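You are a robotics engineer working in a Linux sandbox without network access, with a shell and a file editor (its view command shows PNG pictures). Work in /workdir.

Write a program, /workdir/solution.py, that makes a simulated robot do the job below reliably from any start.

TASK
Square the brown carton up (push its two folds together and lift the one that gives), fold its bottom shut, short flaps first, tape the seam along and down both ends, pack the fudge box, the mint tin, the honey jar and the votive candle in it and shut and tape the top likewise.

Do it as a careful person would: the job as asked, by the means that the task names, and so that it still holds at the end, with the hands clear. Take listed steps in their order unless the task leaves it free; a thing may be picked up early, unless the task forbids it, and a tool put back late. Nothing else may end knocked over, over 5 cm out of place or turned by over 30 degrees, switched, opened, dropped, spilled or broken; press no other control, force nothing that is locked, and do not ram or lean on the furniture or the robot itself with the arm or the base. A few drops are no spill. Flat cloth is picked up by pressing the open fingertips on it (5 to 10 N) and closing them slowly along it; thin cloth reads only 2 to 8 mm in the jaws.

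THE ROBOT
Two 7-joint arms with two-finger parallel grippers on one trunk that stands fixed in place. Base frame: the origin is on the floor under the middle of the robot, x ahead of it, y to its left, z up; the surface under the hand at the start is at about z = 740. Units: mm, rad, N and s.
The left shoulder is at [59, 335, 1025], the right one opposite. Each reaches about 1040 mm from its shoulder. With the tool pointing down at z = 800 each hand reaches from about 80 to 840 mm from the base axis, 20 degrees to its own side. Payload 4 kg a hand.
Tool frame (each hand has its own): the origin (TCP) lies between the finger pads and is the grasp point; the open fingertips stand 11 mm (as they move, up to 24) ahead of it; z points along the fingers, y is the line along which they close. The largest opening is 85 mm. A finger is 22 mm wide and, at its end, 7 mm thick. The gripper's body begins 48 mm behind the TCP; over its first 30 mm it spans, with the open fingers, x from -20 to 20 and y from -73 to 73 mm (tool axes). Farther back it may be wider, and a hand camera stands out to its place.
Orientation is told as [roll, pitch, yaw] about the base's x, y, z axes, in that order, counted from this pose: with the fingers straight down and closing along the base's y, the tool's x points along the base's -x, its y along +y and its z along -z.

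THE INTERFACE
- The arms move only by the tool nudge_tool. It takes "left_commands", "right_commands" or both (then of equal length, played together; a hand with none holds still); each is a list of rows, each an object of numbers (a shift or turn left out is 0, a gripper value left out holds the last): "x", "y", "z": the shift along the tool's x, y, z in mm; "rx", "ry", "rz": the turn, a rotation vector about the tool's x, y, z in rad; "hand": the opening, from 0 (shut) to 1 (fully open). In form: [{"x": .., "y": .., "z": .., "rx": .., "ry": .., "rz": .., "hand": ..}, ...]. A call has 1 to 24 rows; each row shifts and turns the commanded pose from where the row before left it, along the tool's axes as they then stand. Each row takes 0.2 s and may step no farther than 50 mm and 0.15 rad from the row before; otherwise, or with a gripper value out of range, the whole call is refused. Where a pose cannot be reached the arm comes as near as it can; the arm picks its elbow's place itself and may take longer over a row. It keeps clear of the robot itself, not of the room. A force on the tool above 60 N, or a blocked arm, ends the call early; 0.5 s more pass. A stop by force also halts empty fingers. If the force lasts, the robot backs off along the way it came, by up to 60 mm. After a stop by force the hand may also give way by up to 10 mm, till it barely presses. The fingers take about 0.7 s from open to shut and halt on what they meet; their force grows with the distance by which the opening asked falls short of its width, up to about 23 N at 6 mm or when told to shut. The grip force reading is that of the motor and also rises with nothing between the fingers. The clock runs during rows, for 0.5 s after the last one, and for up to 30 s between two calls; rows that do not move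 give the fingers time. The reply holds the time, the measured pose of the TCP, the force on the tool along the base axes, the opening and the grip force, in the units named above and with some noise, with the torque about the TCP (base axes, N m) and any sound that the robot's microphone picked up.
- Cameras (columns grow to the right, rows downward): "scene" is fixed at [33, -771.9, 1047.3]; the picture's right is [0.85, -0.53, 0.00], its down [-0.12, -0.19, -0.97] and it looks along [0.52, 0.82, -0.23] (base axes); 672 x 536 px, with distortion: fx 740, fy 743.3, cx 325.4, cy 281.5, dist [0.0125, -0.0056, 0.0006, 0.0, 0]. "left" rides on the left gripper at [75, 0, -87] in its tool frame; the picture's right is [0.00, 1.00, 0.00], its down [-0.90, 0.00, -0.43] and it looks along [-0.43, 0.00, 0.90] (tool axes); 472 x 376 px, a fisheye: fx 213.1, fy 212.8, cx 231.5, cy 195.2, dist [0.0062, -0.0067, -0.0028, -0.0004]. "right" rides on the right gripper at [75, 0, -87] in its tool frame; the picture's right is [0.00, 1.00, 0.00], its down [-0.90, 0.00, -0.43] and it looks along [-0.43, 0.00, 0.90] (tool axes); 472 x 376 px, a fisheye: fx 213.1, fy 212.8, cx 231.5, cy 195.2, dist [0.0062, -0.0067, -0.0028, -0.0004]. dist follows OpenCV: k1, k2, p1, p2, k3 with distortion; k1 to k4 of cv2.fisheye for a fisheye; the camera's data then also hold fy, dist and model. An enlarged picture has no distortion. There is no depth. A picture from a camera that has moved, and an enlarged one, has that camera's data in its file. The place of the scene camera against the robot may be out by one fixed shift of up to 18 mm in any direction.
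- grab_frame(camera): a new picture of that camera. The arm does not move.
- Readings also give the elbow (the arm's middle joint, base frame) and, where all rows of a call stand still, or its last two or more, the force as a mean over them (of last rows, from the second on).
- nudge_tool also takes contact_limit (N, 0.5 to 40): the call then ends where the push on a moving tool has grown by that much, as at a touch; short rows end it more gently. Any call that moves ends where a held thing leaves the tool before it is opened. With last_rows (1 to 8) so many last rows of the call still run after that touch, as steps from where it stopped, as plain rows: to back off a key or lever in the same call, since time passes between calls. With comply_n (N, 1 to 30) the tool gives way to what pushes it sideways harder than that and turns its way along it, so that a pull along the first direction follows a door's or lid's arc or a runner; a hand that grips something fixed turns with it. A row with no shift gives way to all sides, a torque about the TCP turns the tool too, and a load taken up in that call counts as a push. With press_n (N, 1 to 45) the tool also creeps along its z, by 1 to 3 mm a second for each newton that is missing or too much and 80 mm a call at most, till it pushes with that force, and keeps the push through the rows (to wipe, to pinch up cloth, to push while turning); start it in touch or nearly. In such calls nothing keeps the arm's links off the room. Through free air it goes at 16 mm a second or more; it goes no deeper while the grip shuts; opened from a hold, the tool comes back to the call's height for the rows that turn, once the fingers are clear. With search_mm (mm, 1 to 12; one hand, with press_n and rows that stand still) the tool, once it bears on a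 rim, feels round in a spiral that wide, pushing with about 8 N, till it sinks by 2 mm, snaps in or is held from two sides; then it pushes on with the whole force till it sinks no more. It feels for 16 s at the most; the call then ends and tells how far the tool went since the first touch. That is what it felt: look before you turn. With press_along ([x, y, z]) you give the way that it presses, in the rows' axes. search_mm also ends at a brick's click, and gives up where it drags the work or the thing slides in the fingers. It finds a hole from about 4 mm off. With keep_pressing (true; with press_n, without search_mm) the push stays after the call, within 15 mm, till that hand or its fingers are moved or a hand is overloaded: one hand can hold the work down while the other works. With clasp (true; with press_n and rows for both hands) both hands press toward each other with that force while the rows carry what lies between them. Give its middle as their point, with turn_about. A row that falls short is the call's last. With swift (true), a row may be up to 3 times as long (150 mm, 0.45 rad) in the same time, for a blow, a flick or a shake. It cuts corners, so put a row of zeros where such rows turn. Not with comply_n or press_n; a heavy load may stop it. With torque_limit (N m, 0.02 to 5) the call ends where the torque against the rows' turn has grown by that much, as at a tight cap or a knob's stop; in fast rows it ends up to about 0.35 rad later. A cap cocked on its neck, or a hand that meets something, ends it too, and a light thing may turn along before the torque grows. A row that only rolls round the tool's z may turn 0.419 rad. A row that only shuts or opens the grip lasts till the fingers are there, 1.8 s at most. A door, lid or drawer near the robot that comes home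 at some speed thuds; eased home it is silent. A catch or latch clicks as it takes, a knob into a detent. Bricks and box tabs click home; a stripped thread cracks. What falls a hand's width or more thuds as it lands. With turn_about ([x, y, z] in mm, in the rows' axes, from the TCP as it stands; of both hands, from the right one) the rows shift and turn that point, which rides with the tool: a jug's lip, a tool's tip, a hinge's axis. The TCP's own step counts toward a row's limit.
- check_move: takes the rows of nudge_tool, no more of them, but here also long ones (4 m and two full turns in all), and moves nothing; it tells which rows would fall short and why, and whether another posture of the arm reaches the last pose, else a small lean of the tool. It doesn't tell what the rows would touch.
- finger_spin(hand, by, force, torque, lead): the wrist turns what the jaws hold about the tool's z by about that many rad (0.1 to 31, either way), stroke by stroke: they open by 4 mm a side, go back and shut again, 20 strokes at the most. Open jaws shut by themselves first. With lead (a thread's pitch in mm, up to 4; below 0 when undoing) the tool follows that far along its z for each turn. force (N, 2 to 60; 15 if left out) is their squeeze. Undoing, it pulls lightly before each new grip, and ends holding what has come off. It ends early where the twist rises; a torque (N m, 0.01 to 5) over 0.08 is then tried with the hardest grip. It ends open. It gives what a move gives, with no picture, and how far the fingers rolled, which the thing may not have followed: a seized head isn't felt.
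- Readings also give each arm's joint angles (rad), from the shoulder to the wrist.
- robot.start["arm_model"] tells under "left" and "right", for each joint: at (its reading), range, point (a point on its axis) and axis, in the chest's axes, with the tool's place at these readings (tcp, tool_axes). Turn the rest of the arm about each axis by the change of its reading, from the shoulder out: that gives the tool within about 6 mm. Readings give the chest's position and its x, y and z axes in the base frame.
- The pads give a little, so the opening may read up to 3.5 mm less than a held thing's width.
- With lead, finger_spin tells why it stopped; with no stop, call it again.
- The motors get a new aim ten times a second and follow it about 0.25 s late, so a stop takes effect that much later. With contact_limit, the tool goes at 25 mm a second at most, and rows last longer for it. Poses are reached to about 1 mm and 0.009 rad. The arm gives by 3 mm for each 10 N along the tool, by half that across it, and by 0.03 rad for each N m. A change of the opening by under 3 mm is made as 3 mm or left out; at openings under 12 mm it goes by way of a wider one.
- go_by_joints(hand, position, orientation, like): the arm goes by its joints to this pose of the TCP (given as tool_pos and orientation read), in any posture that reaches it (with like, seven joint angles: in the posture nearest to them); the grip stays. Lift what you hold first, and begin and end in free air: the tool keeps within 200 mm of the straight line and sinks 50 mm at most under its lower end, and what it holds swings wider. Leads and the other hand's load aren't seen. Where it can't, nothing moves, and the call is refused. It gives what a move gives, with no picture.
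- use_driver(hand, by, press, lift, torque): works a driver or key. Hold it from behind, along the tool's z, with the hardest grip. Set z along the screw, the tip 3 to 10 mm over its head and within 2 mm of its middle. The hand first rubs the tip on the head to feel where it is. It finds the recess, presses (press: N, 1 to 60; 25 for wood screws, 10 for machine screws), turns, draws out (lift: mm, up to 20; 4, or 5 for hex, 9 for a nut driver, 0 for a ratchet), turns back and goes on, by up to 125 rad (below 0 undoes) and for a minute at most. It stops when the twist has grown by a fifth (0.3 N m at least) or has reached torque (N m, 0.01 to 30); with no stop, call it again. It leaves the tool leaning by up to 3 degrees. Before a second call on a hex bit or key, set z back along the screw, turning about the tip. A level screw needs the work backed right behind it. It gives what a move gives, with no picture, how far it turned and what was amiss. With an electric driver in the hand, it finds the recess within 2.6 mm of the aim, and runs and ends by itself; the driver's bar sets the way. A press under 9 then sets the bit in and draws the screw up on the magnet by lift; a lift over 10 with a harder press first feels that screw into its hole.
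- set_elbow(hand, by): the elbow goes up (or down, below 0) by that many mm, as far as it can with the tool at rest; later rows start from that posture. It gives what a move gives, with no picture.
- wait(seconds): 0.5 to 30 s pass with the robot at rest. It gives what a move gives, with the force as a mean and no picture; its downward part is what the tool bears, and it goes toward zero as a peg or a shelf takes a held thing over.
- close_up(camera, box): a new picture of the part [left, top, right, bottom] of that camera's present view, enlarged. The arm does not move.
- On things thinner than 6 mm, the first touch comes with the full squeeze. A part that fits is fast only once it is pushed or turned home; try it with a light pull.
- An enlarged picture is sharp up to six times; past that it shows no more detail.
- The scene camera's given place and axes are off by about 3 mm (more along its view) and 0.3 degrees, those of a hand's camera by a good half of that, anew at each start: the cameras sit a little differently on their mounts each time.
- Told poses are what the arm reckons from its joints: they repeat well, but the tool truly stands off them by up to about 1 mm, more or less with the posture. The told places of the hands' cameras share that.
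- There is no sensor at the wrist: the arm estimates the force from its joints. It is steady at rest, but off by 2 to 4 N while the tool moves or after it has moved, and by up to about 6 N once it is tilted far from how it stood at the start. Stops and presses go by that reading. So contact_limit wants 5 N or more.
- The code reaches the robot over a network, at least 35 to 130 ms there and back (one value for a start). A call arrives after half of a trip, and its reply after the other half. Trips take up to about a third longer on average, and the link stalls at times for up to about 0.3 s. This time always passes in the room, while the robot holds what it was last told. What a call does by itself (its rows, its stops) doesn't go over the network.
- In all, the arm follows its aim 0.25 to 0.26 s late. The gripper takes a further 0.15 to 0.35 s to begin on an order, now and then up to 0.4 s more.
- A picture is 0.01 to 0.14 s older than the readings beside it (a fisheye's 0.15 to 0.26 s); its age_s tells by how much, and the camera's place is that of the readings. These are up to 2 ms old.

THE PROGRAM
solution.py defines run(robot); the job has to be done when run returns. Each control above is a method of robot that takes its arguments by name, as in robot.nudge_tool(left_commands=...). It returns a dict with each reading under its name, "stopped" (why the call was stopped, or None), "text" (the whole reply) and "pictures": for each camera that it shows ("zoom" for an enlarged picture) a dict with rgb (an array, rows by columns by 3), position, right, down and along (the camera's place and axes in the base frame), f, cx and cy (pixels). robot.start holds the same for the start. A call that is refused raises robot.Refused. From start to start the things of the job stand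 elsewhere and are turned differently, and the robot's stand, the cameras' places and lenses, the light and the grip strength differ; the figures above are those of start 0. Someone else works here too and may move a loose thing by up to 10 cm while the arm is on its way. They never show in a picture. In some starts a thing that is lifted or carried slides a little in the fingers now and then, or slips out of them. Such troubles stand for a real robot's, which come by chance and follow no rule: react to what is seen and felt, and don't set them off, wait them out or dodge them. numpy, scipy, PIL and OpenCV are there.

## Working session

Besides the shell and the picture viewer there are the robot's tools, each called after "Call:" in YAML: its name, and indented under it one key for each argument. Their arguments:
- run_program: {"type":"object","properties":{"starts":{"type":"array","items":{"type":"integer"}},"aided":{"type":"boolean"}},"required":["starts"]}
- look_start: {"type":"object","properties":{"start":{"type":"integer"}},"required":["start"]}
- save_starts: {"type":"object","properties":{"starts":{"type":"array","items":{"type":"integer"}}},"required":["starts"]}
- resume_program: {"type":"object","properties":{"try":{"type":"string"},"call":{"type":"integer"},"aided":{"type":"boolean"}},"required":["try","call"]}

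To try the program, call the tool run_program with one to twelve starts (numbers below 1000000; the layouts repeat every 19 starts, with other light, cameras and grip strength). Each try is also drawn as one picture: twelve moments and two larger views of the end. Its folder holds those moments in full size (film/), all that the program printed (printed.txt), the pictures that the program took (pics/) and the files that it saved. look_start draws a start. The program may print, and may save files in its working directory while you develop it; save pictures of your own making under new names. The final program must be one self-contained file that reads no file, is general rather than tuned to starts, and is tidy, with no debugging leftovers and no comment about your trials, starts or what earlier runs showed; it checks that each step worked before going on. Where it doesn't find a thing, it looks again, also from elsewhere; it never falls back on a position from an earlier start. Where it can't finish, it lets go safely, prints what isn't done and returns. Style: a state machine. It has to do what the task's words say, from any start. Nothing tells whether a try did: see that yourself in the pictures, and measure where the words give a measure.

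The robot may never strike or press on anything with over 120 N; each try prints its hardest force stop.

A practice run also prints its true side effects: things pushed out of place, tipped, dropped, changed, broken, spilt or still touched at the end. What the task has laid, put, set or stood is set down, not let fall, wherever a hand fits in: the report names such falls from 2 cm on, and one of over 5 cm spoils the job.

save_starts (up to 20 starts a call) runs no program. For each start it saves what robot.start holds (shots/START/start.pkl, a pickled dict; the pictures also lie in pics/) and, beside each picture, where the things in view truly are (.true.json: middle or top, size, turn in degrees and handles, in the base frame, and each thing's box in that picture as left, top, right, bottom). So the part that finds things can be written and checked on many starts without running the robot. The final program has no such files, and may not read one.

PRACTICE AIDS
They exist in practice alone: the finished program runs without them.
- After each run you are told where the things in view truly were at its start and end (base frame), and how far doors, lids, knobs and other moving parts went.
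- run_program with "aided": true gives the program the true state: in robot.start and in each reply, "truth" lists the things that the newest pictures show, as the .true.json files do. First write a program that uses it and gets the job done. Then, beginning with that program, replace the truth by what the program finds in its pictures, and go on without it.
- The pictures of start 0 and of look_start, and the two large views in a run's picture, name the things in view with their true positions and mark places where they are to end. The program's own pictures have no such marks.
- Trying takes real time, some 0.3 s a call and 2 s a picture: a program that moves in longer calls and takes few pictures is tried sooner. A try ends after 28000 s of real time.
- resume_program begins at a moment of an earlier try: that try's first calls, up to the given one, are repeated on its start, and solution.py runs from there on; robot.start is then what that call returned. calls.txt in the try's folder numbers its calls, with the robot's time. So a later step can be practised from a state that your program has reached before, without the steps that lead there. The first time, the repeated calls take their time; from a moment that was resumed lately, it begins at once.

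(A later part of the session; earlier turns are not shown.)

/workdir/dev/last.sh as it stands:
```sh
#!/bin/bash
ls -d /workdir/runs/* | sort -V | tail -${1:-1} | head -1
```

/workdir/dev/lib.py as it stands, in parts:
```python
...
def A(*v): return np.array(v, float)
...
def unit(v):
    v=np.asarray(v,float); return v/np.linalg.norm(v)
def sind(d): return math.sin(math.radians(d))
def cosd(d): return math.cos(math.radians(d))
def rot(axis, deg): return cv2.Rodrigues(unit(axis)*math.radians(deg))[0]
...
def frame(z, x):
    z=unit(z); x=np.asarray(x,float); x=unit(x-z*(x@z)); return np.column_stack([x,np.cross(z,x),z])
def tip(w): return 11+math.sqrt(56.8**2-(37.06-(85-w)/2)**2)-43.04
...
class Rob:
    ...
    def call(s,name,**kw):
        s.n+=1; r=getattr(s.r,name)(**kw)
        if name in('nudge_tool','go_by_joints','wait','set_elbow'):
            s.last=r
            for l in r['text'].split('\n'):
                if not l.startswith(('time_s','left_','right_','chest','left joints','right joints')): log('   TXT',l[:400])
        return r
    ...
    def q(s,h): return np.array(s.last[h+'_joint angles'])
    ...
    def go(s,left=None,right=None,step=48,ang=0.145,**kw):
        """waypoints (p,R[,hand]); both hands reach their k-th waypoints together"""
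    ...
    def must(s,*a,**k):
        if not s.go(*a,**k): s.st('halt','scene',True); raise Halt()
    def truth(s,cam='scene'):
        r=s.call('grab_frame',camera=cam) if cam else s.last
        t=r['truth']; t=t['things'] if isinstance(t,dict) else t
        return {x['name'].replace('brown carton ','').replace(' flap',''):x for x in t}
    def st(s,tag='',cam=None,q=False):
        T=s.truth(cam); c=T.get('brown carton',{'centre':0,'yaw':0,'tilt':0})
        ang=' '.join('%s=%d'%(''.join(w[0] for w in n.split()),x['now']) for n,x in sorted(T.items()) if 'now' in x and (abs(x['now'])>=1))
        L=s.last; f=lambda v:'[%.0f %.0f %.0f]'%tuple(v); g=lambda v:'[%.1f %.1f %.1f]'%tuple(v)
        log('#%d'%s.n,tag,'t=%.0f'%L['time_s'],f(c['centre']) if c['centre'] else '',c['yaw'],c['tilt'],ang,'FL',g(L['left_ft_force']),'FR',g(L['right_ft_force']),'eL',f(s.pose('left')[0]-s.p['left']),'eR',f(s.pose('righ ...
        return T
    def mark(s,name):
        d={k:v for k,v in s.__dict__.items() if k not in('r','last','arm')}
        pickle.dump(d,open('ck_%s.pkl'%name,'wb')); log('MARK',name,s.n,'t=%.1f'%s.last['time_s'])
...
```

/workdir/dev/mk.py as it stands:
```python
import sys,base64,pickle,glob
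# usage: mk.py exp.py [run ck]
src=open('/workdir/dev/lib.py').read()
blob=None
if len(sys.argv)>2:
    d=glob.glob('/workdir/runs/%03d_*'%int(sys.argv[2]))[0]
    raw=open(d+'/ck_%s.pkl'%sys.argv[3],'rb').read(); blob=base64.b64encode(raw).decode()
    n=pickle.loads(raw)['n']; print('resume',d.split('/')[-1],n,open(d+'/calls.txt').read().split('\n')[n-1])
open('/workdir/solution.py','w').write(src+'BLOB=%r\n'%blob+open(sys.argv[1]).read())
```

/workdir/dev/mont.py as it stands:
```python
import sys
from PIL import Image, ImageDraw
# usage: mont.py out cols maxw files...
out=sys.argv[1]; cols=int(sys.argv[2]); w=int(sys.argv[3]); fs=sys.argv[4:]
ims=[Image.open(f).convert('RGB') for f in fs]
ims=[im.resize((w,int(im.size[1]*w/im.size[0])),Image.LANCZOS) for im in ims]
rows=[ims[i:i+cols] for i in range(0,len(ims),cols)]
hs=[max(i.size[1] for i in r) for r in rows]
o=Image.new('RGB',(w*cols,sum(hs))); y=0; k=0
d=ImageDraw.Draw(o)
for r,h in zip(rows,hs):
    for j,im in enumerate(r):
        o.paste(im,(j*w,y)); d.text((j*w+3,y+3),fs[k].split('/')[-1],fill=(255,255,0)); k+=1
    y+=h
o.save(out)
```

```bash
cd /workdir; cat > dev/e1.py <<'E'
def main(b):
    T=b.truth(None); c=T['brown carton']; a=c['yaw']+90
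    eu=A(cosd(a),sind(a),0); ev=np.cross(Z,eu); o=A(*c['centre'][:2],740)
    b.eu,b.ev,b.o=eu,ev,o
    P=lambda q:o+ev*q[0]+Z*q[1]
    def L(q,lean=4):
        R=rot(eu,-lean)@frame(-Z,ev); return (P(q)-R[:,2]*tip(0)+R[:,0]*11,R,0)
    def Rt(q,lean=0):
        R=rot(eu,-lean)@frame(-Z,-ev); return (P(q)-R[:,2]*tip(0)+R[:,0]*11,R,0)
    b.must(left=[L((120,120)),L((120,15))],right=[Rt((-270,120)),Rt((-270,15))]); b.st('over',q=True)
    b.must(left=[L((116,1.5)),L((106,1.5))],right=[Rt((-266,1)),Rt((-256,1))],step=6)
    b.must(left=[L((102,16.5))],right=[Rt((-252,1))],step=5); b.st('d8')
    b.must(left=[L((96,16.5))],right=[Rt((-246,1))],step=5); b.st('d14')
    def pose(th,a,sq,vb,depth,lr,ll,down=0):
        bb=th-a; B=A(vb,3.5)
        l=B+220*A(cosd(a),sind(a)); r=B+150*A(-cosd(bb),sind(bb)); d=unit(r-l)
        l=l+d*sq*A(1,1)+A(3.5*max(sind(a),sind(min(bb,90))),-3.5); l[1]=max(l[1],1.5+11*sind(ll)*1.0)
        r=r+3.5*A(-sind(bb),-cosd(bb))-d*sq
        k=max(lr,bb-90); r=r+depth*A(-sind(k),-cosd(k))-A(0,down)
        return L(l,ll),Rt(r,lr)
    def run(rows,tag,left=True,cam=None,**k):
        w=[pose(*r) for r in rows]
        b.must(left=[x[0] for x in w] if left else None,right=[x[1] for x in w],**k); b.st(tag,cam)
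    run([(8,8,14,-110,0,0,4),(12,12,10,-110,0,0,4),(20,20,6,-112,0,0,4)],'20',step=8)
    run([(25,12,6,-120,0,0,4),(30,0,5,-130,0,0,4)],'rolled',step=12,cam='scene')
    run([(45,0,4,-140,2,8,4),(60,0,4,-150,6,16,6)],'60',step=12)
    run([(75,0,4,-150,12,24,14),(90,0,4,-150,20,30,24,3)],'90',step=12,cam='scene')
    b.mark('sq')
    b.must(left=[(b.p['left']+ev*15+Z*10,None),(b.p['left']+ev*60+Z*150,None)]); b.st('left off')
    S=lambda th:(th,0,3,-150,20,min(30,30-(th-120)),0,4)
    run([S(100),S(110),S(120)],'120',False,step=12)
    for top in (140,150,160):
        run([S(t) for t in range(130,top+1,10)],'top %d'%top,False,step=14,cam='scene' if top==160 else None)
        run([(t,0,-6,-150,20,0,0,0) for t in range(top-10,50,-15)],'back',False,step=20)
        b.call('wait',seconds=1); b.st('rest')
        if top<160: run([(t,0,0,-150,20,min(30,t-60),0,0) for t in (75,90,105,120)],'again',False,step=20)
    b.st('pic','scene')
E
python3 dev/mk.py dev/e1.py
```

```text
(no output)
```

Call:
run_program:
  starts: [0]
  aided: true

```text
start 0: the program ran to its end; ended at 48 s after 26 calls; force stops 0; side effects: none; picture: runs/028_start0/film.png
truly, at the start (base frame, mm): brown carton middle [431.0, -118.0, 742.0], turned -86.0 degrees; fudge box middle [534.0, 71.0, 755.0], turned -25.0 degrees; brown carton inside top [386.0, -121.0, 818.0], turned -86.0 degrees; mint tin middle [408.0, 101.0, 752.0], turned 139.0 degrees; honey jar middle [459.0, 184.0, 761.0], turned -97.0 degrees; votive candle middle [539.0, 175.0, 759.0], turned -90.0 degrees; brown carton back top flap middle [530.0, -261.0, 751.0], turned to 0.0 degrees (shut 90.0, open 0.0); brown carton back wall middle [442.0, -268.0, 751.0], turned to 178.0 degrees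 (shut 90.0, open 0.0); brown carton right top flap middle [529.0, -296.0, 744.0], turned to -0.0 degrees (shut 90.0, open 0.0); brown carton right wall middle [444.0, -303.0, 744.0], turned to 2.0 degrees (shut 90.0, open 0.0); brown carton front top flap middle [519.0, -112.0, 742.0], turned to 0.0 degrees (shut 90.0, open 0.0); brown carton left top flap middle [513.0, -77.0, 748.0], turned to 0.0 degrees (shut 90.0, open 0.0); brown carton left wall middle [428.0, -83.0, 748.0], turned to 2.0 degrees (shut 90.0, open 0.0); brown carton back bottom flap middle [353.0, -274.0, 751.0], turned to 0.0 degrees (shut 90.0, open 0.0); brown carton right bottom flap middle [360.0, -309.0, 744.0], turned to -0.0 degrees (shut 90.0, open 0.0); brown carton front bottom flap middle [342.0, -125.0, 742.0], turned to 0.0 degrees (shut 90.0, open 0.0)
truly, at the end (base frame, mm): brown carton middle [428.0, -80.0, 742.0], turned -86.0 degrees; fudge box middle [534.0, 71.0, 755.0], turned -25.0 degrees; brown carton inside top [384.0, -83.0, 818.0], turned -86.0 degrees; mint tin middle [408.0, 101.0, 752.0], turned 139.0 degrees; honey jar middle [459.0, 184.0, 761.0], turned -97.0 degrees; votive candle middle [539.0, 175.0, 759.0], turned -90.0 degrees; brown carton right wall middle [440.0, -263.0, 762.0], turned to 15.7 degrees (shut 90.0, open 0.0); brown carton left wall middle [426.0, -42.0, 766.0], turned to 15.7 degrees (shut 90.0, open 0.0); brown carton back wall middle [437.0, -225.0, 786.0], turned to 164.3 degrees (shut 90.0, open 0.0); brown carton right top flap middle [524.0, -257.0, 762.0], turned to -0.0 degrees (shut 90.0, open 0.0); brown carton right bottom flap middle [355.0, -268.0, 762.0], turned to -0.0 degrees (shut 90.0, open 0.0); brown carton left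 bottom flap middle [341.0, -48.0, 766.0], turned to 0.0 degrees (shut 90.0, open 0.0); brown carton left top flap middle [510.0, -37.0, 766.0], turned to 0.0 degrees (shut 90.0, open 0.0); brown carton back top flap middle [526.0, -219.0, 786.0], turned to 0.0 degrees (shut 90.0, open 0.0); brown carton back bottom flap middle [349.0, -230.0, 786.0], turned to 0.0 degrees (shut 90.0, open 0.0); green tape gun middle [527.0, -513.0, 769.0], turned 36.0 degrees
truly, parts that move: brown carton back top flap turns from 90 (shut) to 0 (open) degrees: 0 at the start, 0 to 0 on the way, 0 at the end; brown carton back wall turns from 90 (shut) to 0 (open) degrees: 178 at the start, 85.4 to 178 on the way, 164.3 at the end; brown carton right top flap turns from 90 (shut) to 0 (open) degrees: -0 at the start, -0 to -0 on the way, -0 at the end; brown carton right wall turns from 90 (shut) to 0 (open) degrees: 2 at the start, 2 to 94.6 on the way, 15.7 at the end; brown carton front top flap turns from 90 (shut) to 0 (open) degrees: 0 at the start, 0 to 0.1 on the way, 0.1 at the end; brown carton left top flap turns from 90 (shut) to 0 (open) degrees: 0 at the start, 0 to 0 on the way, 0 at the end; brown carton left wall turns from 90 (shut) to 0 (open) degrees: 2 at the start, 2 to 94.6 on the way, 15.7 at the end; brown carton back bottom flap turns from 90 (shut) to 0 (open) degrees: 0 at the start, 0 to 0 on the way, 0 at the end
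```

```bash
cd /workdir; d=$(dev/last.sh); cat $d/log.txt | cut -c1-200;  python3 dev/mont.py /tmp/m.png 4 336 $(ls $d/pics/*scene.png | tail -4)
```

```text
#2 over t=8 [431 -118 742] -86.0 0 bw=178 lw=2 rw=2 FL [0.3 0.7 1.1] FR [-0.2 2.3 0.2] eL [0 -0 -1] eR [1 0 -1] g 0/18 0/19 [ 0.89  0.74  0.32  1.79 -0.46  0.64 -1.93] [-0.12  0.63  0.08  2.02 -0.1   
#4 d8 t=11 [430 -118 750] -86.0 2 bw=178 lw=2 rw=2 FL [0.4 13.8 -1.3] FR [1.7 -12.2 1.1] eL [0 8 -3] eR [1 -7 -0] g 0/13 0/13
#5 d14 t=12 [431 -117 747] -86.0 3 bw=174 lw=5 rw=5 FL [-0.5 22.9 -0.9] FR [2.6 -22.0 1.0] eL [1 14 -4] eR [2 -12 0] g 0/13 0/13
#6 20 t=14 [431 -125 778] -86.0 19 bw=158 lw=21 rw=21 FL [0.3 13.1 1.8] FR [0.6 -12.8 -1.1] eL [1 7 -0] eR [1 -6 -1] g 0/14 0/13
#8 rolled t=16 [431 -139 742] -86.0 0 bw=148 lw=32 rw=32 FL [0.6 8.2 -1.2] FR [2.4 -6.4 0.5] eL [0 3 -1] eR [1 -3 0] g 0/13 0/13
#9 60 t=18 [433 -158 742] -86.0 0 bw=119 lw=61 rw=61 FL [-0.1 6.2 -0.3] FR [0.0 -1.4 4.0] eL [1 3 -1] eR [1 -2 1] g 0/14 0/13
#11 90 t=20 [434 -160 746] -86.0 2 bw=85 lw=94 rw=94 FL [1.1 3.6 1.2] FR [1.0 -2.3 5.5] eL [2 -0 2] eR [-0 -2 1] g 0/13 0/13
MARK sq 11 t=20.3
#12 left off t=22 [428 -82 742] -86.0 0 bw=145 lw=34 rw=34 FL [0.2 1.5 -0.3] FR [1.8 2.0 0.3] eL [0 -0 0] eR [0 1 -0] g 0/18 0/19
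#13 120 t=24 [428 -82 742] -86.0 0 bw=145 lw=34 rw=34 FL [0.3 1.5 0.0] FR [2.0 -0.4 2.6] eL [1 -1 0] eR [-0 0 -1] g 0/19 0/19
#14 top 140 t=26 [428 -82 742] -86.0 0 bw=149 lw=30 rw=30 FL [0.2 1.5 -0.5] FR [0.9 0.1 -1.7] eL [0 -1 0] eR [0 0 -1] g 0/19 0/18
#15 back t=28 [428 -82 742] -86.0 0 bw=149 lw=30 rw=30 FL [-0.2 2.0 0.0] FR [-0.6 1.0 0.0] eL [1 -1 0] eR [1 0 -1] g 0/19 0/19
#16 rest t=30 [428 -82 742] -86.0 0 bw=149 lw=30 rw=30 FL [-0.3 2.0 -0.1] FR [-0.6 1.3 -0.1] eL [1 -1 0] eR [1 0 -0] g 0/18 0/19
#17 again t=33 [428 -82 742] -86.0 0 bw=149 lw=30 rw=30 FL [1.1 1.4 -1.1] FR [2.2 0.9 1.7] eL [1 -1 0] eR [1 1 -1] g 0/19 0/19
#18 top 150 t=34 [428 -81 742] -86.0 0 bw=157 lw=22 rw=22 FL [1.6 1.0 -0.8] FR [2.1 0.0 0.0] eL [1 -1 0] eR [-0 0 -1] g 0/19 0/18
#19 back t=37 [428 -81 742] -86.0 0 bw=157 lw=22 rw=22 FL [1.7 1.1 -0.5] FR [-0.6 0.1 0.4] eL [1 -1 0] eR [0 -0 -1] g 0/18 0/19
#20 rest t=39 [428 -81 742] -86.0 0 bw=157 lw=22 rw=22 FL [1.7 1.1 -0.6] FR [-0.6 0.1 0.6] eL [1 -1 0] eR [0 0 -1] g 0/18 0/19
#21 again t=41 [428 -81 742] -86.0 0 bw=157 lw=22 rw=22 FL [1.4 1.1 -0.6] FR [-0.3 1.2 0.6] eL [0 -1 0] eR [1 1 -1] g 0/18 0/19
#23 top 160 t=43 [428 -80 742] -86.0 0 bw=166 lw=13 rw=13 FL [1.5 0.8 -0.7] FR [-0.8 0.4 0.9] eL [0 -0 0] eR [1 1 -1] g 0/19 0/18
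#24 back t=47 [428 -80 742] -86.0 0 bw=164 lw=15 rw=15 FL [1.8 0.8 -0.7] FR [2.9 1.4 1.3] eL [1 -1 0] eR [0 -0 -2] g 0/18 0/18
#25 rest t=48 [428 -80 742] -86.0 0 bw=164 lw=15 rw=15 FL [1.8 0.9 -0.7] FR [2.9 1.4 1.4] eL [1 -1 0] eR [0 0 -1] g 0/18 0/18
#26 pic t=48 [428 -80 742] -86.0 0 bw=164 lw=15 rw=15 FL [1.8 0.9 -0.7] FR [2.9 1.4 1.4] eL [1 -1 0] eR [0 0 -1] g 0/18 0/18
```

View /tmp/m.png

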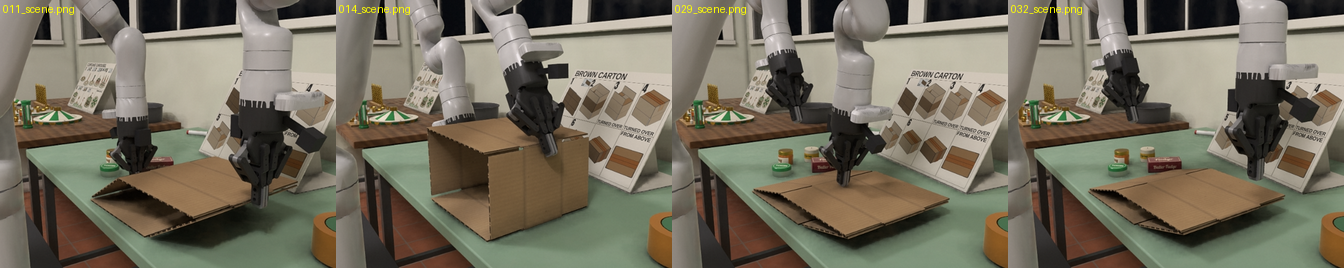

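```bash
cd /workdir; python3 - <<'E'
s=open('dev/e1.py').read()
i=s.index("    b.must(left=[L((120,120))"); j=s.index("    def pose("); k=s.index("    run([(8,8"); m=s.index("    b.must(left=[(b.p['left']+ev*15")
t=s[:i].replace("""    T=b.truth(None); c=T['brown carton']; a=c['yaw']+90
    eu=A(cosd(a),sind(a),0); ev=np.cross(Z,eu); o=A(*c['centre'][:2],740)
    b.eu,b.ev,b.o=eu,ev,o
""","    eu,ev,o=b.eu,b.ev,b.o\n")+s[j:k]+"""    for dn in (8,13,18): run([(90,0,4,-150,20,30,24,dn)],'down %d'%dn,False)
"""+s[m:].replace("min(30,30-(th-120)),0,4)","min(30,30-(th-120)),0,18-(th-90)/6)")
open('dev/e2.py','w').write(t)
E
python3 dev/mk.py dev/e2.py 28 sq
```

```text
resume 028_start0 11 11 20.3 s grab_frame
```

Call:
resume_program:
  try: "028_start0"
  call: 11
  aided: true

```text
start 0: the program ran to its end; ended at 28 s after 7 calls; force stops 1, the hardest at 62 N; side effects: favor carton back is still touched; favor carton left is still touched; favor carton right is still touched; picture: runs/029_start0/film.png
truly, at the start (base frame, mm): brown carton middle [431.0, -118.0, 742.0], turned -86.0 degrees; fudge box middle [534.0, 71.0, 755.0], turned -25.0 degrees; brown carton inside top [386.0, -121.0, 818.0], turned -86.0 degrees; mint tin middle [408.0, 101.0, 752.0], turned 139.0 degrees; honey jar middle [459.0, 184.0, 761.0], turned -97.0 degrees; votive candle middle [539.0, 175.0, 759.0], turned -90.0 degrees; brown carton back top flap middle [530.0, -261.0, 751.0], turned to 0.0 degrees (shut 90.0, open 0.0); brown carton back wall middle [442.0, -268.0, 751.0], turned to 178.0 degrees (shut 90.0, open 0.0); brown carton right top flap middle [529.0, -296.0, 744.0], turned to -0.0 degrees (shut 90.0, open 0.0); brown carton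 right wall middle [444.0, -303.0, 744.0], turned to 2.0 degrees (shut 90.0, open 0.0); brown carton front top flap middle [519.0, -112.0, 742.0], turned to 0.0 degrees (shut 90.0, open 0.0); brown carton left top flap middle [513.0, -77.0, 748.0], turned to 0.0 degrees (shut 90.0, open 0.0); brown carton left wall middle [428.0, -83.0, 748.0], turned to 2.0 degrees (shut 90.0, open 0.0); brown carton back bottom flap middle [353.0, -274.0, 751.0], turned to 0.0 degrees (shut 90.0, open 0.0); brown carton right bottom flap middle [360.0, -309.0, 744.0], turned to -0.0 degrees (shut 90.0, open 0.0); brown carton front bottom flap middle [342.0, -125.0, 742.0], turned to 0.0 degrees (shut 90.0, open 0.0)
truly, at the end (base frame, mm): brown carton middle [432.0, -99.0, 742.0], turned -87.0 degrees; fudge box middle [534.0, 71.0, 755.0], turned -25.0 degrees; brown carton inside top [387.0, -101.0, 818.0], turned -87.0 degrees; mint tin middle [408.0, 101.0, 752.0], turned 139.0 degrees; honey jar middle [459.0, 184.0, 761.0], turned -97.0 degrees; votive candle middle [539.0, 175.0, 759.0], turned -90.0 degrees; brown carton right wall middle [437.0, -195.0, 817.0], turned to 101.8 degrees (shut 90.0, open 0.0); brown carton right top flap middle [522.0, -190.0, 817.0], turned to -0.0 degrees (shut 90.0, open 0.0); brown carton left wall middle [425.0, 28.0, 817.0], turned to 101.8 degrees (shut 90.0, open 0.0); brown carton right bottom flap middle [352.0, -200.0, 817.0], turned to -0.0 degrees (shut 90.0, open 0.0); brown carton left bottom flap middle [340.0, 24.0, 817.0], turned to 0.0 degrees (shut 90.0, open 0.0); brown carton back wall middle [430.0, -68.0, 892.0], turned to 78.2 degrees (shut 90.0, open 0.0); brown carton left top flap middle [510.0, 33.0, 817.0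], turned to 0.0 degrees (shut 90.0, open 0.0); brown carton back bottom flap middle [342.0, -73.0, 892.0], turned to 0.0 degrees (shut 90.0, open 0.0); brown carton back top flap middle [519.0, -63.0, 892.0], turned to 0.0 degrees (shut 90.0, open 0.0); brown carton front top flap middle [521.0, -94.0, 742.0], turned to 0.3 degrees (shut 90.0, open 0.0)
truly, parts that move: brown carton back top flap turns from 90 (shut) to 0 (open) degrees: 0 at the start, 0 to 0 on the way, 0 at the end; brown carton back wall turns from 90 (shut) to 0 (open) degrees: 178 at the start, 78.2 to 178 on the way, 78.2 at the end; brown carton right top flap turns from 90 (shut) to 0 (open) degrees: -0 at the start, -0 to -0 on the way, -0 at the end; brown carton right wall turns from 90 (shut) to 0 (open) degrees: 2 at the start, 2 to 101.8 on the way, 101.8 at the end; brown carton front top flap turns from 90 (shut) to 0 (open) degrees: 0 at the start, 0 to 0.3 on the way, 0.3 at the end; brown carton left top flap turns from 90 (shut) to 0 (open) degrees: 0 at the start, 0 to 0 on the way, 0 at the end; brown carton left wall turns from 90 (shut) to 0 (open) degrees: 2 at the start, 2 to 101.8 on the way, 101.8 at the end; brown carton back bottom flap turns from 90 (shut) to 0 (open) degrees: 0 at the start, 0 to 0 on the way, 0 at the end
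```

```bash
cd /workdir; d=$(dev/last.sh); cat $d/log.txt | cut -c1-200
```

```text
#12 down 8 t=21 [434 -160 746] -86.0 2 bw=84 lw=95 rw=95 FL [0.3 5.0 1.9] FR [2.0 -3.6 8.3] eL [2 0 2] eR [1 -2 2] g 0/18 0/13
#13 down 13 t=22 [434 -161 745] -86.0 2 bw=84 lw=95 rw=95 FL [-0.3 6.4 1.3] FR [0.9 -3.9 9.2] eL [2 0 2] eR [0 -3 3] g 0/19 0/14
#14 down 18 t=22 [434 -161 745] -86.0 2 bw=83 lw=96 rw=96 FL [-0.4 7.5 0.7] FR [-0.2 -5.5 19.8] eL [2 1 2] eR [0 -3 6] g 0/19 0/13
#15 left off t=24 [434 -156 742] -86.0 0 bw=84 lw=96 rw=96 FL [0.6 2.3 -1.2] FR [1.6 0.6 3.8] eL [0 -2 0] eR [0 0 -0] g 0/19 0/18
#16 120 t=26 [432 -110 742] -87.0 0 bw=78 lw=101 rw=101 FL [-3.7 32.7 1.9] FR [0.4 -28.9 26.2] eL [1 17 -2] eR [2 -15 9] g 0/13 0/13
   TXT stops so far: 1, the hardest at 62 N
   TXT stopped in row 4 (right hand): the force on the tool passed its limit at 62 N (the readings are from after the stop); the commanded pose is now the measured one
STOP stopped in row 4 (right hand): the force on the tool passed its limit at 62 N (the readings are from after the stop); the commanded pose is now the measured one
#18 halt t=28 [432 -99 742] -87.0 0 bw=78 lw=101 rw=101 FL [-0.3 3.3 1.6] FR [1.2 -2.1 3.4] eL [0 0 0] eR [0 0 0] g 0/13 0/19 [ 0.46  0.39  0.05  1.94 -0.54  0.71 -1.66] [ 0.6   0.5   0.19  1.89  0.13
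HALT
```

```bash
cd /workdir; python3 - <<'E'
s=open('dev/e2.py').read()
k=s.index("    for dn in")
t=s[:k]+"""    for d in (36,46): run([(90,0,2,-150,41,30,24,d-41)],'down %d'%d,False)
    b.must(left=[(b.p['left']+ev*20+Z*10,None),(b.p['left']+ev*170+Z*190,None)]); b.st('left off')
    S=lambda th:(th,0,1,-150,41,30,0,np.interp(th,(110,130),(5,2)))
    run([S(100),S(110),S(120)],'120',False,step=12)
    for top in (140,150,160):
        run([S(t) for t in range(130,top+1,10)],'top %d'%top,False,step=14,cam='scene' if top==160 else None)
        run([(t,0,-6,-150,36,30,0,0) for t in range(top-10,50,-15)],'back',False,step=20)
        b.call('wait',seconds=1); b.st('rest')
        if top<160: run([S(t) for t in (75,90,105,120)],'again',False,step=20)
    b.st('pic','scene')
"""
open('dev/e2.py','w').write(t)
E
python3 dev/mk.py dev/e2.py 28 sq
```

```text
resume 028_start0 11 11 20.3 s grab_frame
```

Call:
resume_program:
  try: "028_start0"
  call: 11
  aided: true

```text
start 0: the program ran to its end; ended at 50 s after 17 calls; force stops 0; side effects: none; picture: runs/030_start0/film.png
truly, at the start (base frame, mm): brown carton middle [431.0, -118.0, 742.0], turned -86.0 degrees; fudge box middle [534.0, 71.0, 755.0], turned -25.0 degrees; brown carton inside top [386.0, -121.0, 818.0], turned -86.0 degrees; mint tin middle [408.0, 101.0, 752.0], turned 139.0 degrees; honey jar middle [459.0, 184.0, 761.0], turned -97.0 degrees; votive candle middle [539.0, 175.0, 759.0], turned -90.0 degrees; brown carton back top flap middle [530.0, -261.0, 751.0], turned to 0.0 degrees (shut 90.0, open 0.0); brown carton back wall middle [442.0, -268.0, 751.0], turned to 178.0 degrees (shut 90.0, open 0.0); brown carton right top flap middle [529.0, -296.0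, 744.0], turned to -0.0 degrees (shut 90.0, open 0.0); brown carton right wall middle [444.0, -303.0, 744.0], turned to 2.0 degrees (shut 90.0, open 0.0); brown carton front top flap middle [519.0, -112.0, 742.0], turned to 0.0 degrees (shut 90.0, open 0.0); brown carton left top flap middle [513.0, -77.0, 748.0], turned to 0.0 degrees (shut 90.0, open 0.0); brown carton left wall middle [428.0, -83.0, 748.0], turned to 2.0 degrees (shut 90.0, open 0.0); brown carton back bottom flap middle [353.0, -274.0, 751.0], turned to 0.0 degrees (shut 90.0, open 0.0); brown carton right bottom flap middle [360.0, -309.0, 744.0], turned to -0.0 degrees (shut 90.0, open 0.0); brown carton front bottom flap middle [342.0, -125.0, 742.0], turned to 0.0 degrees (shut 90.0, open 0.0)
truly, at the end (base frame, mm): brown carton middle [454.0, 93.0, 742.0], turned -95.0 degrees; fudge box middle [561.0, 217.0, 755.0], turned -5.0 degrees; brown carton inside top [410.0, 96.0, 819.0], turned -95.0 degrees; mint tin middle [416.0, 232.0, 752.0], turned 148.0 degrees; honey jar middle [464.0, 225.0, 761.0], turned -87.0 degrees; votive candle middle [555.0, 265.0, 759.0], turned -83.0 degrees; brown carton left bottom flap middle [373.0, 139.0, 771.0], turned to 0.0 degrees (shut 90.0, open 0.0); brown carton left wall middle [457.0, 132.0, 771.0], turned to 19.2 degrees (shut 90.0, open 0.0); green tape gun middle [527.0, -513.0, 769.0], turned 36.0 degrees; brown carton front bottom flap middle [366.0, 100.0, 742.0], turned to 0.1 degrees (shut 90.0, open 0.0); brown carton left top flap middle [542.0, 125.0, 770.0], turned to 1.0 degrees (shut 90.0, open 0.0); brown carton back bottom flap middle [354.0, -41.0, 795.0], turned to 0.0 degrees (shut 90.0, open 0.0); brown carton back wall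 middle [443.0, -49.0, 795.0], turned to 160.8 degrees (shut 90.0, open 0.0); brown carton front top flap middle [543.0, 86.0, 742.0], turned to -0.0 degrees (shut 90.0, open 0.0); brown carton back top flap middle [531.0, -56.0, 795.0], turned to 0.0 degrees (shut 90.0, open 0.0); brown carton right wall middle [439.0, -88.0, 766.0], turned to 19.2 degrees (shut 90.0, open 0.0)
truly, parts that move: brown carton back top flap turns from 90 (shut) to 0 (open) degrees: 0 at the start, 0 to 0 on the way, 0 at the end; brown carton back wall turns from 90 (shut) to 0 (open) degrees: 178 at the start, 85.4 to 178 on the way, 160.8 at the end; brown carton right top flap turns from 90 (shut) to 0 (open) degrees: -0 at the start, -0 to -0 on the way, -0 at the end; brown carton right wall turns from 90 (shut) to 0 (open) degrees: 2 at the start, 2 to 94.6 on the way, 19.2 at the end; brown carton front top flap turns from 90 (shut) to 0 (open) degrees: 0 at the start, 0 to 0 on the way, -0 at the end; brown carton left top flap turns from 90 (shut) to 0 (open) degrees: 0 at the start, 0 to 1.7 on the way, 1 at the end; brown carton left wall turns from 90 (shut) to 0 (open) degrees: 2 at the start, 2 to 94.6 on the way, 19.2 at the end; brown carton back bottom flap turns from 90 (shut) to 0 (open) degrees: 0 at the start, 0 to 0 on the way, 0 at the end
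```

```bash
cd /workdir; d=$(dev/last.sh); cat $d/log.txt | cut -c1-170
```

```text
#12 down 36 t=21 [434 -161 746] -86.0 2 bw=87 lw=92 rw=92 FL [1.2 2.4 2.9] FR [0.4 0.7 4.6] eL [2 -0 2] eR [-0 -0 1] g 0/13 0/18
#13 down 46 t=22 [434 -161 746] -86.0 2 bw=85 lw=94 rw=94 FL [0.6 2.4 2.4] FR [-0.7 0.9 17.2] eL [1 -0 2] eR [1 -1 6] g 0/13 0/19
#14 left off t=24 [430 -84 742] -86.0 0 bw=125 lw=54 rw=54 FL [0.9 1.2 -0.9] FR [1.6 2.0 -0.1] eL [1 -0 1] eR [-0 -0 -0] g 0/19 0/13
#15 120 t=26 [441 13 742] -91.0 0 bw=138 lt=1 lw=41 rw=41 FL [0.9 1.0 -0.8] FR [0.5 -0.4 1.5] eL [1 -1 0] eR [0 -0 -0] g 0/19 0/18
#16 top 140 t=27 [449 59 742] -93.0 0 bw=149 lt=1 lw=30 rw=30 FL [0.9 0.9 -1.0] FR [3.3 -0.7 1.4] eL [1 -1 0] eR [0 0 -1] g 0/19 0/19
#17 back t=30 [449 59 742] -93.0 0 bw=149 lt=1 lw=30 rw=30 FL [1.3 1.1 -0.6] FR [0.9 2.1 -0.2] eL [1 -1 0] eR [0 -0 -1] g 0/19 0/18
#18 rest t=32 [449 59 742] -93.0 0 bw=149 lt=1 lw=30 rw=30 FL [1.3 1.1 -0.8] FR [1.5 1.8 -0.2] eL [1 -1 0] eR [0 0 -1] g 0/19 0/19
#19 again t=34 [449 59 742] -93.0 0 bw=149 lt=1 lw=30 rw=30 FL [1.4 1.1 -0.7] FR [1.7 -0.8 -1.1] eL [1 -0 0] eR [0 0 -1] g 0/19 0/19
#20 top 150 t=36 [452 78 742] -94.0 0 bw=156 lt=1 lw=23 rw=23 FL [1.2 1.3 -0.7] FR [0.3 0.8 2.2] eL [1 -1 0] eR [0 0 -0] g 0/18 0/19
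#21 back t=39 [452 78 742] -94.0 0 bw=156 lt=1 lw=23 rw=23 FL [1.6 0.7 -0.9] FR [1.6 2.4 1.5] eL [1 -0 0] eR [0 0 -1] g 0/19 0/18
#22 rest t=40 [452 78 742] -94.0 0 bw=156 lt=1 lw=23 rw=23 FL [1.2 0.9 -0.4] FR [1.7 3.3 1.8] eL [-0 -0 0] eR [0 1 -1] g 0/19 0/19
#23 again t=42 [452 78 742] -94.0 0 bw=156 lt=1 lw=23 rw=23 FL [1.3 1.0 -0.4] FR [2.6 2.1 1.3] eL [-0 -0 0] eR [0 1 -1] g 0/19 0/18
#25 top 160 t=45 [454 93 742] -95.0 0 bw=162 lt=1 lw=17 rw=17 FL [1.4 1.0 -0.5] FR [-0.4 -0.2 2.2] eL [-0 -0 0] eR [-0 -0 -1] g 0/19 0/19
#26 back t=48 [454 93 742] -95.0 0 bw=160 lt=1 lw=19 rw=19 FL [1.0 1.0 -0.3] FR [1.1 1.9 2.9] eL [-0 -0 0] eR [0 0 -1] g 0/19 0/19
#27 rest t=50 [454 93 742] -95.0 0 bw=160 lt=1 lw=19 rw=19 FL [1.1 1.0 -0.3] FR [0.6 2.1 1.5] eL [-0 -0 0] eR [0 0 -1] g 0/19 0/18
#28 pic t=50 [454 93 742] -95.0 0 bw=160 lt=1 lw=19 rw=19 FL [1.1 1.0 -0.3] FR [0.6 2.1 1.5] eL [-0 -0 0] eR [0 0 -1] g 0/19 0/18
```

```bash
cd /workdir; python3 - <<'E'
s=open('dev/e2.py').read()
s=s.replace("""    b.must(left=[(b.p['left']+ev*20+Z*10,None),(b.p['left']+ev*170+Z*190,None)]); b.st('left off')
""","""    for d in (2,2,2,3,5,10):
        b.must(left=[(b.p['left']+ev*d,None)]); T=b.st('left %d'%d)
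    b.call('wait',seconds=2); T=b.st('wait','scene')
    if T['right wall']['now']<80: return
    b.must(left=[(b.p['left']+ev*150+Z*190,None)]); b.st('left off')
""").replace("""        b.call('wait',seconds=1); b.st('rest')
""","""        b.call('wait',seconds=1); T=b.st('rest')
        if T['right wall']['now']<55: return
""")
open('dev/e2.py','w').write(s)
E
python3 dev/mk.py dev/e2.py 28 sq
```

```text
resume 028_start0 11 11 20.3 s grab_frame
```

Call:
resume_program:
  try: "028_start0"
  call: 11
  aided: true

```text
start 0: the program ran to its end; ended at 39 s after 15 calls; force stops 0; side effects: none; picture: runs/031_start0/film.png
truly, at the start (base frame, mm): brown carton middle [431.0, -118.0, 742.0], turned -86.0 degrees; fudge box middle [534.0, 71.0, 755.0], turned -25.0 degrees; brown carton inside top [386.0, -121.0, 818.0], turned -86.0 degrees; mint tin middle [408.0, 101.0, 752.0], turned 139.0 degrees; honey jar middle [459.0, 184.0, 761.0], turned -97.0 degrees; votive candle middle [539.0, 175.0, 759.0], turned -90.0 degrees; brown carton back top flap middle [530.0, -261.0, 751.0], turned to 0.0 degrees (shut 90.0, open 0.0); brown carton back wall middle [442.0, -268.0, 751.0], turned to 178.0 degrees (shut 90.0, open 0.0); brown carton right top flap middle [529.0, -296.0, 744.0], turned to -0.0 degrees (shut 90.0, open 0.0); brown carton right wall middle [444.0, -303.0, 744.0], turned to 2.0 degrees (shut 90.0, open 0.0); brown carton front top flap middle [519.0, -112.0, 742.0], turned to 0.0 degrees (shut 90.0, open 0.0); brown carton left top flap middle [513.0, -77.0, 748.0], turned to 0.0 degrees (shut 90.0, open 0.0); brown carton left wall middle [428.0, -83.0, 748.0], turned to 2.0 degrees (shut 90.0, open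 0.0); brown carton back bottom flap middle [353.0, -274.0, 751.0], turned to 0.0 degrees (shut 90.0, open 0.0); brown carton right bottom flap middle [360.0, -309.0, 744.0], turned to -0.0 degrees (shut 90.0, open 0.0); brown carton front bottom flap middle [342.0, -125.0, 742.0], turned to 0.0 degrees (shut 90.0, open 0.0)
truly, at the end (base frame, mm): brown carton middle [422.0, -55.0, 742.0], turned -90.0 degrees; fudge box middle [538.0, 84.0, 755.0], turned -16.0 degrees; brown carton inside top [377.0, -55.0, 818.0], turned -90.0 degrees; mint tin middle [408.0, 101.0, 752.0], turned 139.0 degrees; brown carton right wall middle [421.0, -216.0, 798.0], turned to 48.3 degrees (shut 90.0, open 0.0); green tape gun middle [527.0, -513.0, 769.0], turned 36.0 degrees; brown carton right top flap middle [506.0, -216.0, 798.0], turned to -0.0 degrees (shut 90.0, open 0.0); brown carton left wall middle [422.0, 7.0, 801.0], turned to 48.3 degrees (shut 90.0, open 0.0); brown carton right bottom flap middle [336.0, -216.0, 798.0], turned to -0.0 degrees (shut 90.0, open 0.0); brown carton left bottom flap middle [337.0, 7.0, 801.0], turned to 0.0 degrees (shut 90.0, open 0.0); brown carton back wall middle [421.0, -155.0, 858.0], turned to 131.7 degrees (shut 90.0, open 0.0); brown carton left top flap middle [507.0, 6.0, 800.0], turned to 1.5 degrees (shut 90.0, open 0.0); brown carton back top flap middle [510.0, -155.0, 858.0], turned to 0.0 degrees (shut 90.0, open 0.0); brown carton back bottom flap middle [333.0, -154.0, 858.0], turned to 0.0 degrees (shut 90.0, open 0.0); brown carton front bottom flap middle [333.0, -55.0, 742.0], turned to 0.0 degrees (shut 90.0, open 0.0); brown carton front top flap middle [511.0, -55.0, 742.0], turned to 0.1 degrees (shut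 90.0, open 0.0)
truly, parts that move: brown carton back top flap turns from 90 (shut) to 0 (open) degrees: 0 at the start, 0 to 0 on the way, 0 at the end; brown carton back wall turns from 90 (shut) to 0 (open) degrees: 178 at the start, 72.3 to 178 on the way, 131.7 at the end; brown carton right top flap turns from 90 (shut) to 0 (open) degrees: -0 at the start, -0 to -0 on the way, -0 at the end; brown carton right wall turns from 90 (shut) to 0 (open) degrees: 2 at the start, 2 to 107.7 on the way, 48.3 at the end; brown carton front top flap turns from 90 (shut) to 0 (open) degrees: 0 at the start, 0 to 0.1 on the way, 0.1 at the end; brown carton left top flap turns from 90 (shut) to 0 (open) degrees: 0 at the start, 0 to 2.6 on the way, 1.5 at the end; brown carton left wall turns from 90 (shut) to 0 (open) degrees: 2 at the start, 2 to 107.7 on the way, 48.3 at the end; brown carton back bottom flap turns from 90 (shut) to 0 (open) degrees: 0 at the start, 0 to 0 on the way, 0 at the end
```

```bash
cd /workdir; d=$(dev/last.sh); cat $d/log.txt | cut -c1-170
```

```text
#12 down 36 t=21 [434 -161 746] -86.0 2 bw=87 lw=92 rw=92 FL [1.2 2.4 2.9] FR [0.4 0.7 4.6] eL [2 -0 2] eR [-0 -0 1] g 0/13 0/18
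#13 down 46 t=22 [434 -161 746] -86.0 2 bw=85 lw=94 rw=94 FL [0.6 2.4 2.4] FR [-0.7 0.9 17.2] eL [1 -0 2] eR [1 -1 6] g 0/13 0/19
#14 left 2 t=23 [434 -161 746] -86.0 2 bw=85 lw=94 rw=94 FL [0.8 0.0 2.2] FR [-0.7 1.0 17.1] eL [2 -2 2] eR [1 -1 6] g 0/13 0/19
#15 left 2 t=23 [434 -161 743] -86.0 1 bw=86 lw=94 rw=94 FL [0.7 -1.3 2.2] FR [1.9 -0.9 7.2] eL [1 -2 2] eR [0 -1 2] g 0/18 0/18
#16 left 2 t=24 [434 -160 742] -86.0 0 bw=86 lw=93 rw=93 FL [1.7 -1.4 2.4] FR [2.8 0.0 5.2] eL [1 -3 2] eR [0 -1 1] g 0/19 0/19
#17 left 3 t=25 [434 -160 742] -86.0 0 bw=86 lw=93 rw=93 FL [0.4 -2.3 3.4] FR [2.5 -0.1 3.5] eL [1 -3 2] eR [0 -0 1] g 0/18 0/18
#18 left 5 t=26 [434 -160 742] -86.0 0 bw=86 lw=93 rw=93 FL [0.9 -2.3 3.8] FR [2.6 -0.1 3.3] eL [0 -3 2] eR [0 -0 0] g 0/18 0/18
#19 left 10 t=26 [434 -160 742] -86.0 0 bw=86 lw=93 rw=93 FL [0.3 -1.6 4.3] FR [2.6 0.1 3.0] eL [0 -3 2] eR [-0 -0 0] g 0/19 0/18
#21 wait t=29 [434 -160 742] -86.0 0 bw=86 lw=93 rw=93 FL [0.4 -1.5 4.5] FR [2.4 0.2 2.7] eL [0 -3 2] eR [-0 -0 0] g 0/19 0/19
#22 left off t=31 [433 -155 742] -86.0 0 bw=88 lw=92 rw=92 FL [1.0 1.8 -1.3] FR [2.0 -0.5 3.2] eL [-0 -1 1] eR [-0 -0 -0] g 0/19 0/18
#23 120 t=33 [426 -72 742] -88.0 0 bw=86 lt=1 lw=93 rw=93 FL [1.0 1.5 -1.5] FR [1.7 0.3 3.3] eL [0 -1 0] eR [0 0 0] g 0/19 0/19
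#24 top 140 t=34 [425 -66 742] -89.0 0 bw=72 lt=2 lw=107 rw=107 FL [1.2 1.7 -1.4] FR [1.2 1.9 8.4] eL [0 -1 0] eR [1 3 2] g 0/18 0/19
#25 back t=37 [422 -55 742] -90.0 0 bw=131 lt=1 lw=48 rw=48 FL [1.0 1.5 -1.5] FR [-0.3 2.2 2.5] eL [0 -1 0] eR [0 -0 -1] g 0/19 0/19
#26 rest t=39 [422 -55 742] -90.0 0 bw=131 lt=1 lw=48 rw=48 FL [1.0 1.5 -1.4] FR [-0.3 2.3 2.5] eL [0 -1 0] eR [0 0 -1] g 0/18 0/19
```

```bash
cd /workdir; python3 - <<'E'
s=open('dev/e2.py').read()
k=s.index("    for d in (36,46)")
t=s[:k]+"""    run([(75,0,2,-150,20,24,14),(60,0,1,-150,20,16,6),(45,0,0,-150,15,8,4),(30,0,-2,-150,10,0,4)],'back',step=20)
    w=45
    def V(th,sq,down,vb=-150,back=0):
        be=max(45,th/2); z=ev*cosd(be)-Z*sind(be); n=ev*sind(be)+Z*cosd(be)
        d1=w*cosd(th-be)/sind(th) if th>be else w/sind(be)
        C=A(vb-150*cosd(th),3.5+150*sind(th)); d=unit(A(vb+220,3.5)-C)
        U=C+A(d1-3.5/math.tan(math.radians(th/2)),3.5-down)+d*sq
        return (P(U)-n*w/2-z*(tip(w)+back),frame(z,eu),w/85)
    b.must(right=[(b.p['right']-ev*25+Z*30,None),V(34,0,-10,back=80),V(34,0,-10,back=20)]); b.st('V ready','scene',q=True)
    b.mark('V')
    def both(rows,tag,cam=None):
        b.must(left=[pose(r[0],0,3,-150,0,0,r[3])[0] for r in rows],right=[V(*r[:3]) for r in rows],step=14); return b.st(tag,cam)
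    both([(34,2,0,4),(45,2,0,4),(60,2,0,6)],'V60')
    both([(75,1,2,14),(88,0,6,24)],'V88','scene')
    b.must(left=[(b.p['left']+ev*10,None),(b.p['left']+ev*30+Z*20,None),(b.p['left']+ev*170+Z*190,None)]); T=b.st('left off')
    if T['right wall']['now']<80: return
    def one(ws,tag,cam=None):
        for _ in range(3):
            if b.go(right=ws,step=14): break
            ws=ws[-1:]
        return b.st(tag,cam)
    one([V(100,0,6),V(110,0,5),V(120,0,4)],'V120')
    one([V(130,0,2),V(140,0,1),V(150,0,1)],'V150','scene')
    one([V(135,0,0),V(120,0,0),V(105,0,-1),V(90,0,-3),V(75,0,-5)],'V75')
    one([V(75,0,-5,back=60)],'free'); b.call('wait',seconds=2); b.st('rest','scene')
    b.mark('square')
"""
open('dev/e2.py','w').write(t)
E
python3 dev/mk.py dev/e2.py 28 sq
```

```text
resume 028_start0 11 11 20.3 s grab_frame
```

Call:
resume_program:
  try: "028_start0"
  call: 11
  aided: true

```text
start 0: the program ran to its end; ended at 47 s after 16 calls; force stops 0; side effects: none; picture: runs/032_start0/film.png
truly, at the start (base frame, mm): brown carton middle [431.0, -118.0, 742.0], turned -86.0 degrees; fudge box middle [534.0, 71.0, 755.0], turned -25.0 degrees; brown carton inside top [386.0, -121.0, 818.0], turned -86.0 degrees; mint tin middle [408.0, 101.0, 752.0], turned 139.0 degrees; honey jar middle [459.0, 184.0, 761.0], turned -97.0 degrees; votive candle middle [539.0, 175.0, 759.0], turned -90.0 degrees; brown carton back top flap middle [530.0, -261.0, 751.0], turned to 0.0 degrees (shut 90.0, open 0.0); brown carton back wall middle [442.0, -268.0, 751.0], turned to 178.0 degrees (shut 90.0, open 0.0); brown carton right top flap middle [529.0, -296.0, 744.0], turned to -0.0 degrees (shut 90.0, open 0.0); brown carton right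 wall middle [444.0, -303.0, 744.0], turned to 2.0 degrees (shut 90.0, open 0.0); brown carton front top flap middle [519.0, -112.0, 742.0], turned to 0.0 degrees (shut 90.0, open 0.0); brown carton left top flap middle [513.0, -77.0, 748.0], turned to 0.0 degrees (shut 90.0, open 0.0); brown carton left wall middle [428.0, -83.0, 748.0], turned to 2.0 degrees (shut 90.0, open 0.0); brown carton back bottom flap middle [353.0, -274.0, 751.0], turned to 0.0 degrees (shut 90.0, open 0.0); brown carton right bottom flap middle [360.0, -309.0, 744.0], turned to -0.0 degrees (shut 90.0, open 0.0); brown carton front bottom flap middle [342.0, -125.0, 742.0], turned to 0.0 degrees (shut 90.0, open 0.0)
truly, at the end (base frame, mm): brown carton middle [438.0, -178.0, 742.0], turned -86.0 degrees; fudge box middle [534.0, 71.0, 755.0], turned -25.0 degrees; brown carton inside top [393.0, -181.0, 818.0], turned -86.0 degrees; mint tin middle [408.0, 101.0, 752.0], turned 139.0 degrees; brown carton right wall middle [445.0, -301.0, 818.0], turned to 81.6 degrees (shut 90.0, open 0.0); brown carton back wall middle [439.0, -200.0, 894.0], turned to 98.4 degrees (shut 90.0, open 0.0); brown carton right bottom flap middle [361.0, -306.0, 817.0], turned to -0.0 degrees (shut 90.0, open 0.0); brown carton right top flap middle [530.0, -295.0, 817.0], turned to -0.0 degrees (shut 90.0, open 0.0); brown carton back bottom flap middle [350.0, -205.0, 894.0], turned to 0.0 degrees (shut 90.0, open 0.0); brown carton back top flap middle [528.0, -194.0, 894.0], turned to 0.0 degrees (shut 90.0, open 0.0); green tape gun middle [527.0, -513.0, 769.0], turned 36.0 degrees; brown carton left wall middle [431.0, -77.0, 818.0], turned to 81.6 degrees (shut 90.0, open 0.0); brown carton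 left bottom flap middle [347.0, -83.0, 818.0], turned to 0.0 degrees (shut 90.0, open 0.0); brown carton front bottom flap middle [349.0, -184.0, 742.0], turned to 0.1 degrees (shut 90.0, open 0.0); brown carton left top flap middle [516.0, -72.0, 818.0], turned to -0.0 degrees (shut 90.0, open 0.0); brown carton front top flap middle [526.0, -173.0, 742.0], turned to 0.2 degrees (shut 90.0, open 0.0)
truly, parts that move: brown carton back top flap turns from 90 (shut) to 0 (open) degrees: 0 at the start, 0 to 0 on the way, 0 at the end; brown carton back wall turns from 90 (shut) to 0 (open) degrees: 178 at the start, 45 to 178 on the way, 98.4 at the end; brown carton right top flap turns from 90 (shut) to 0 (open) degrees: -0 at the start, -0 to -0 on the way, -0 at the end; brown carton right wall turns from 90 (shut) to 0 (open) degrees: 2 at the start, 2 to 135.1 on the way, 81.6 at the end; brown carton front top flap turns from 90 (shut) to 0 (open) degrees: 0 at the start, 0 to 0.2 on the way, 0.2 at the end; brown carton left top flap turns from 90 (shut) to 0 (open) degrees: 0 at the start, 0 to 0 on the way, -0 at the end; brown carton left wall turns from 90 (shut) to 0 (open) degrees: 2 at the start, 2 to 135 on the way, 81.6 at the end; brown carton back bottom flap turns from 90 (shut) to 0 (open) degrees: 0 at the start, 0 to 0 on the way, 0 at the end
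```

```bash
cd /workdir; d=$(dev/last.sh); cat $d/log.txt | cut -c1-170;  python3 dev/mont.py /tmp/m.png 4 336 $(ls $d/pics/*scene.png | tail -4)
```

```text
#12 back t=23 [433 -159 742] -86.0 0 bw=145 lw=34 rw=34 FL [0.5 0.2 -0.4] FR [1.3 0.3 -0.1] eL [1 -1 0] eR [1 -0 -0] g 0/18 0/19
#14 V ready t=27 [433 -154 742] -86.0 0 bw=147 lw=32 rw=32 FL [-0.3 4.9 -0.7] FR [1.7 -5.4 2.9] eL [1 2 0] eR [1 -3 0] g 0/13 46/2 [ 0.96  0.81  0.35  1.68 -0.48  0.69 -1
MARK V 14 t=26.6
#15 V60 t=30 [433 -159 742] -85.0 0 bw=119 lw=60 rw=60 FL [-0.2 4.5 0.7] FR [1.3 -2.2 0.6] eL [0 1 -1] eR [0 -1 0] g 0/13 46/1
#17 V88 t=31 [434 -159 746] -86.0 2 bw=92 lw=87 rw=87 FL [1.0 2.4 1.2] FR [0.2 -6.8 8.1] eL [2 -0 2] eR [1 -3 3] g 0/13 51/15
#18 left off t=33 [433 -155 742] -85.0 0 bw=95 lw=84 rw=84 FL [0.8 0.7 -0.4] FR [0.8 -4.5 8.0] eL [0 -0 -0] eR [0 -2 3] g 0/19 48/10
   TXT stopped in row 7 (right hand): the held thing left the tool; the commanded pose is now the measured one
STOP stopped in row 7 (right hand): the held thing left the tool; the commanded pose is now the measured one
#20 V120 t=37 [433 -155 742] -85.0 0 bw=60 lw=119 rw=119 FL [0.7 1.4 0.6] FR [-0.8 0.8 7.3] eL [-0 0 0] eR [-0 2 3] g 0/18 46/4
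#22 V150 t=39 [437 -150 742] -86.0 0 bw=45 lw=135 rw=135 FL [0.3 1.6 0.4] FR [1.5 -7.2 24.2] eL [-0 0 0] eR [4 -6 13] g 0/19 80/14
   TXT stopped in row 5 (right hand): the held thing left the tool; the commanded pose is now the measured one
STOP stopped in row 5 (right hand): the held thing left the tool; the commanded pose is now the measured one
#24 V75 t=43 [438 -178 742] -86.0 0 bw=95 lw=84 rw=84 FL [0.4 1.4 -0.6] FR [-1.3 1.3 -0.9] eL [0 0 0] eR [-0 0 -0] g 0/18 45/0
#25 free t=44 [438 -178 742] -86.0 0 bw=98 lw=81 rw=81 FL [0.9 0.9 -0.8] FR [1.0 1.5 1.2] eL [0 0 -0] eR [-0 -1 0] g 0/19 45/0
#27 rest t=47 [438 -178 742] -86.0 0 bw=98 lw=81 rw=81 FL [0.7 1.0 -0.8] FR [0.8 1.4 0.1] eL [0 0 0] eR [-0 -1 -0] g 0/19 45/0
MARK square 27 t=46.9
```

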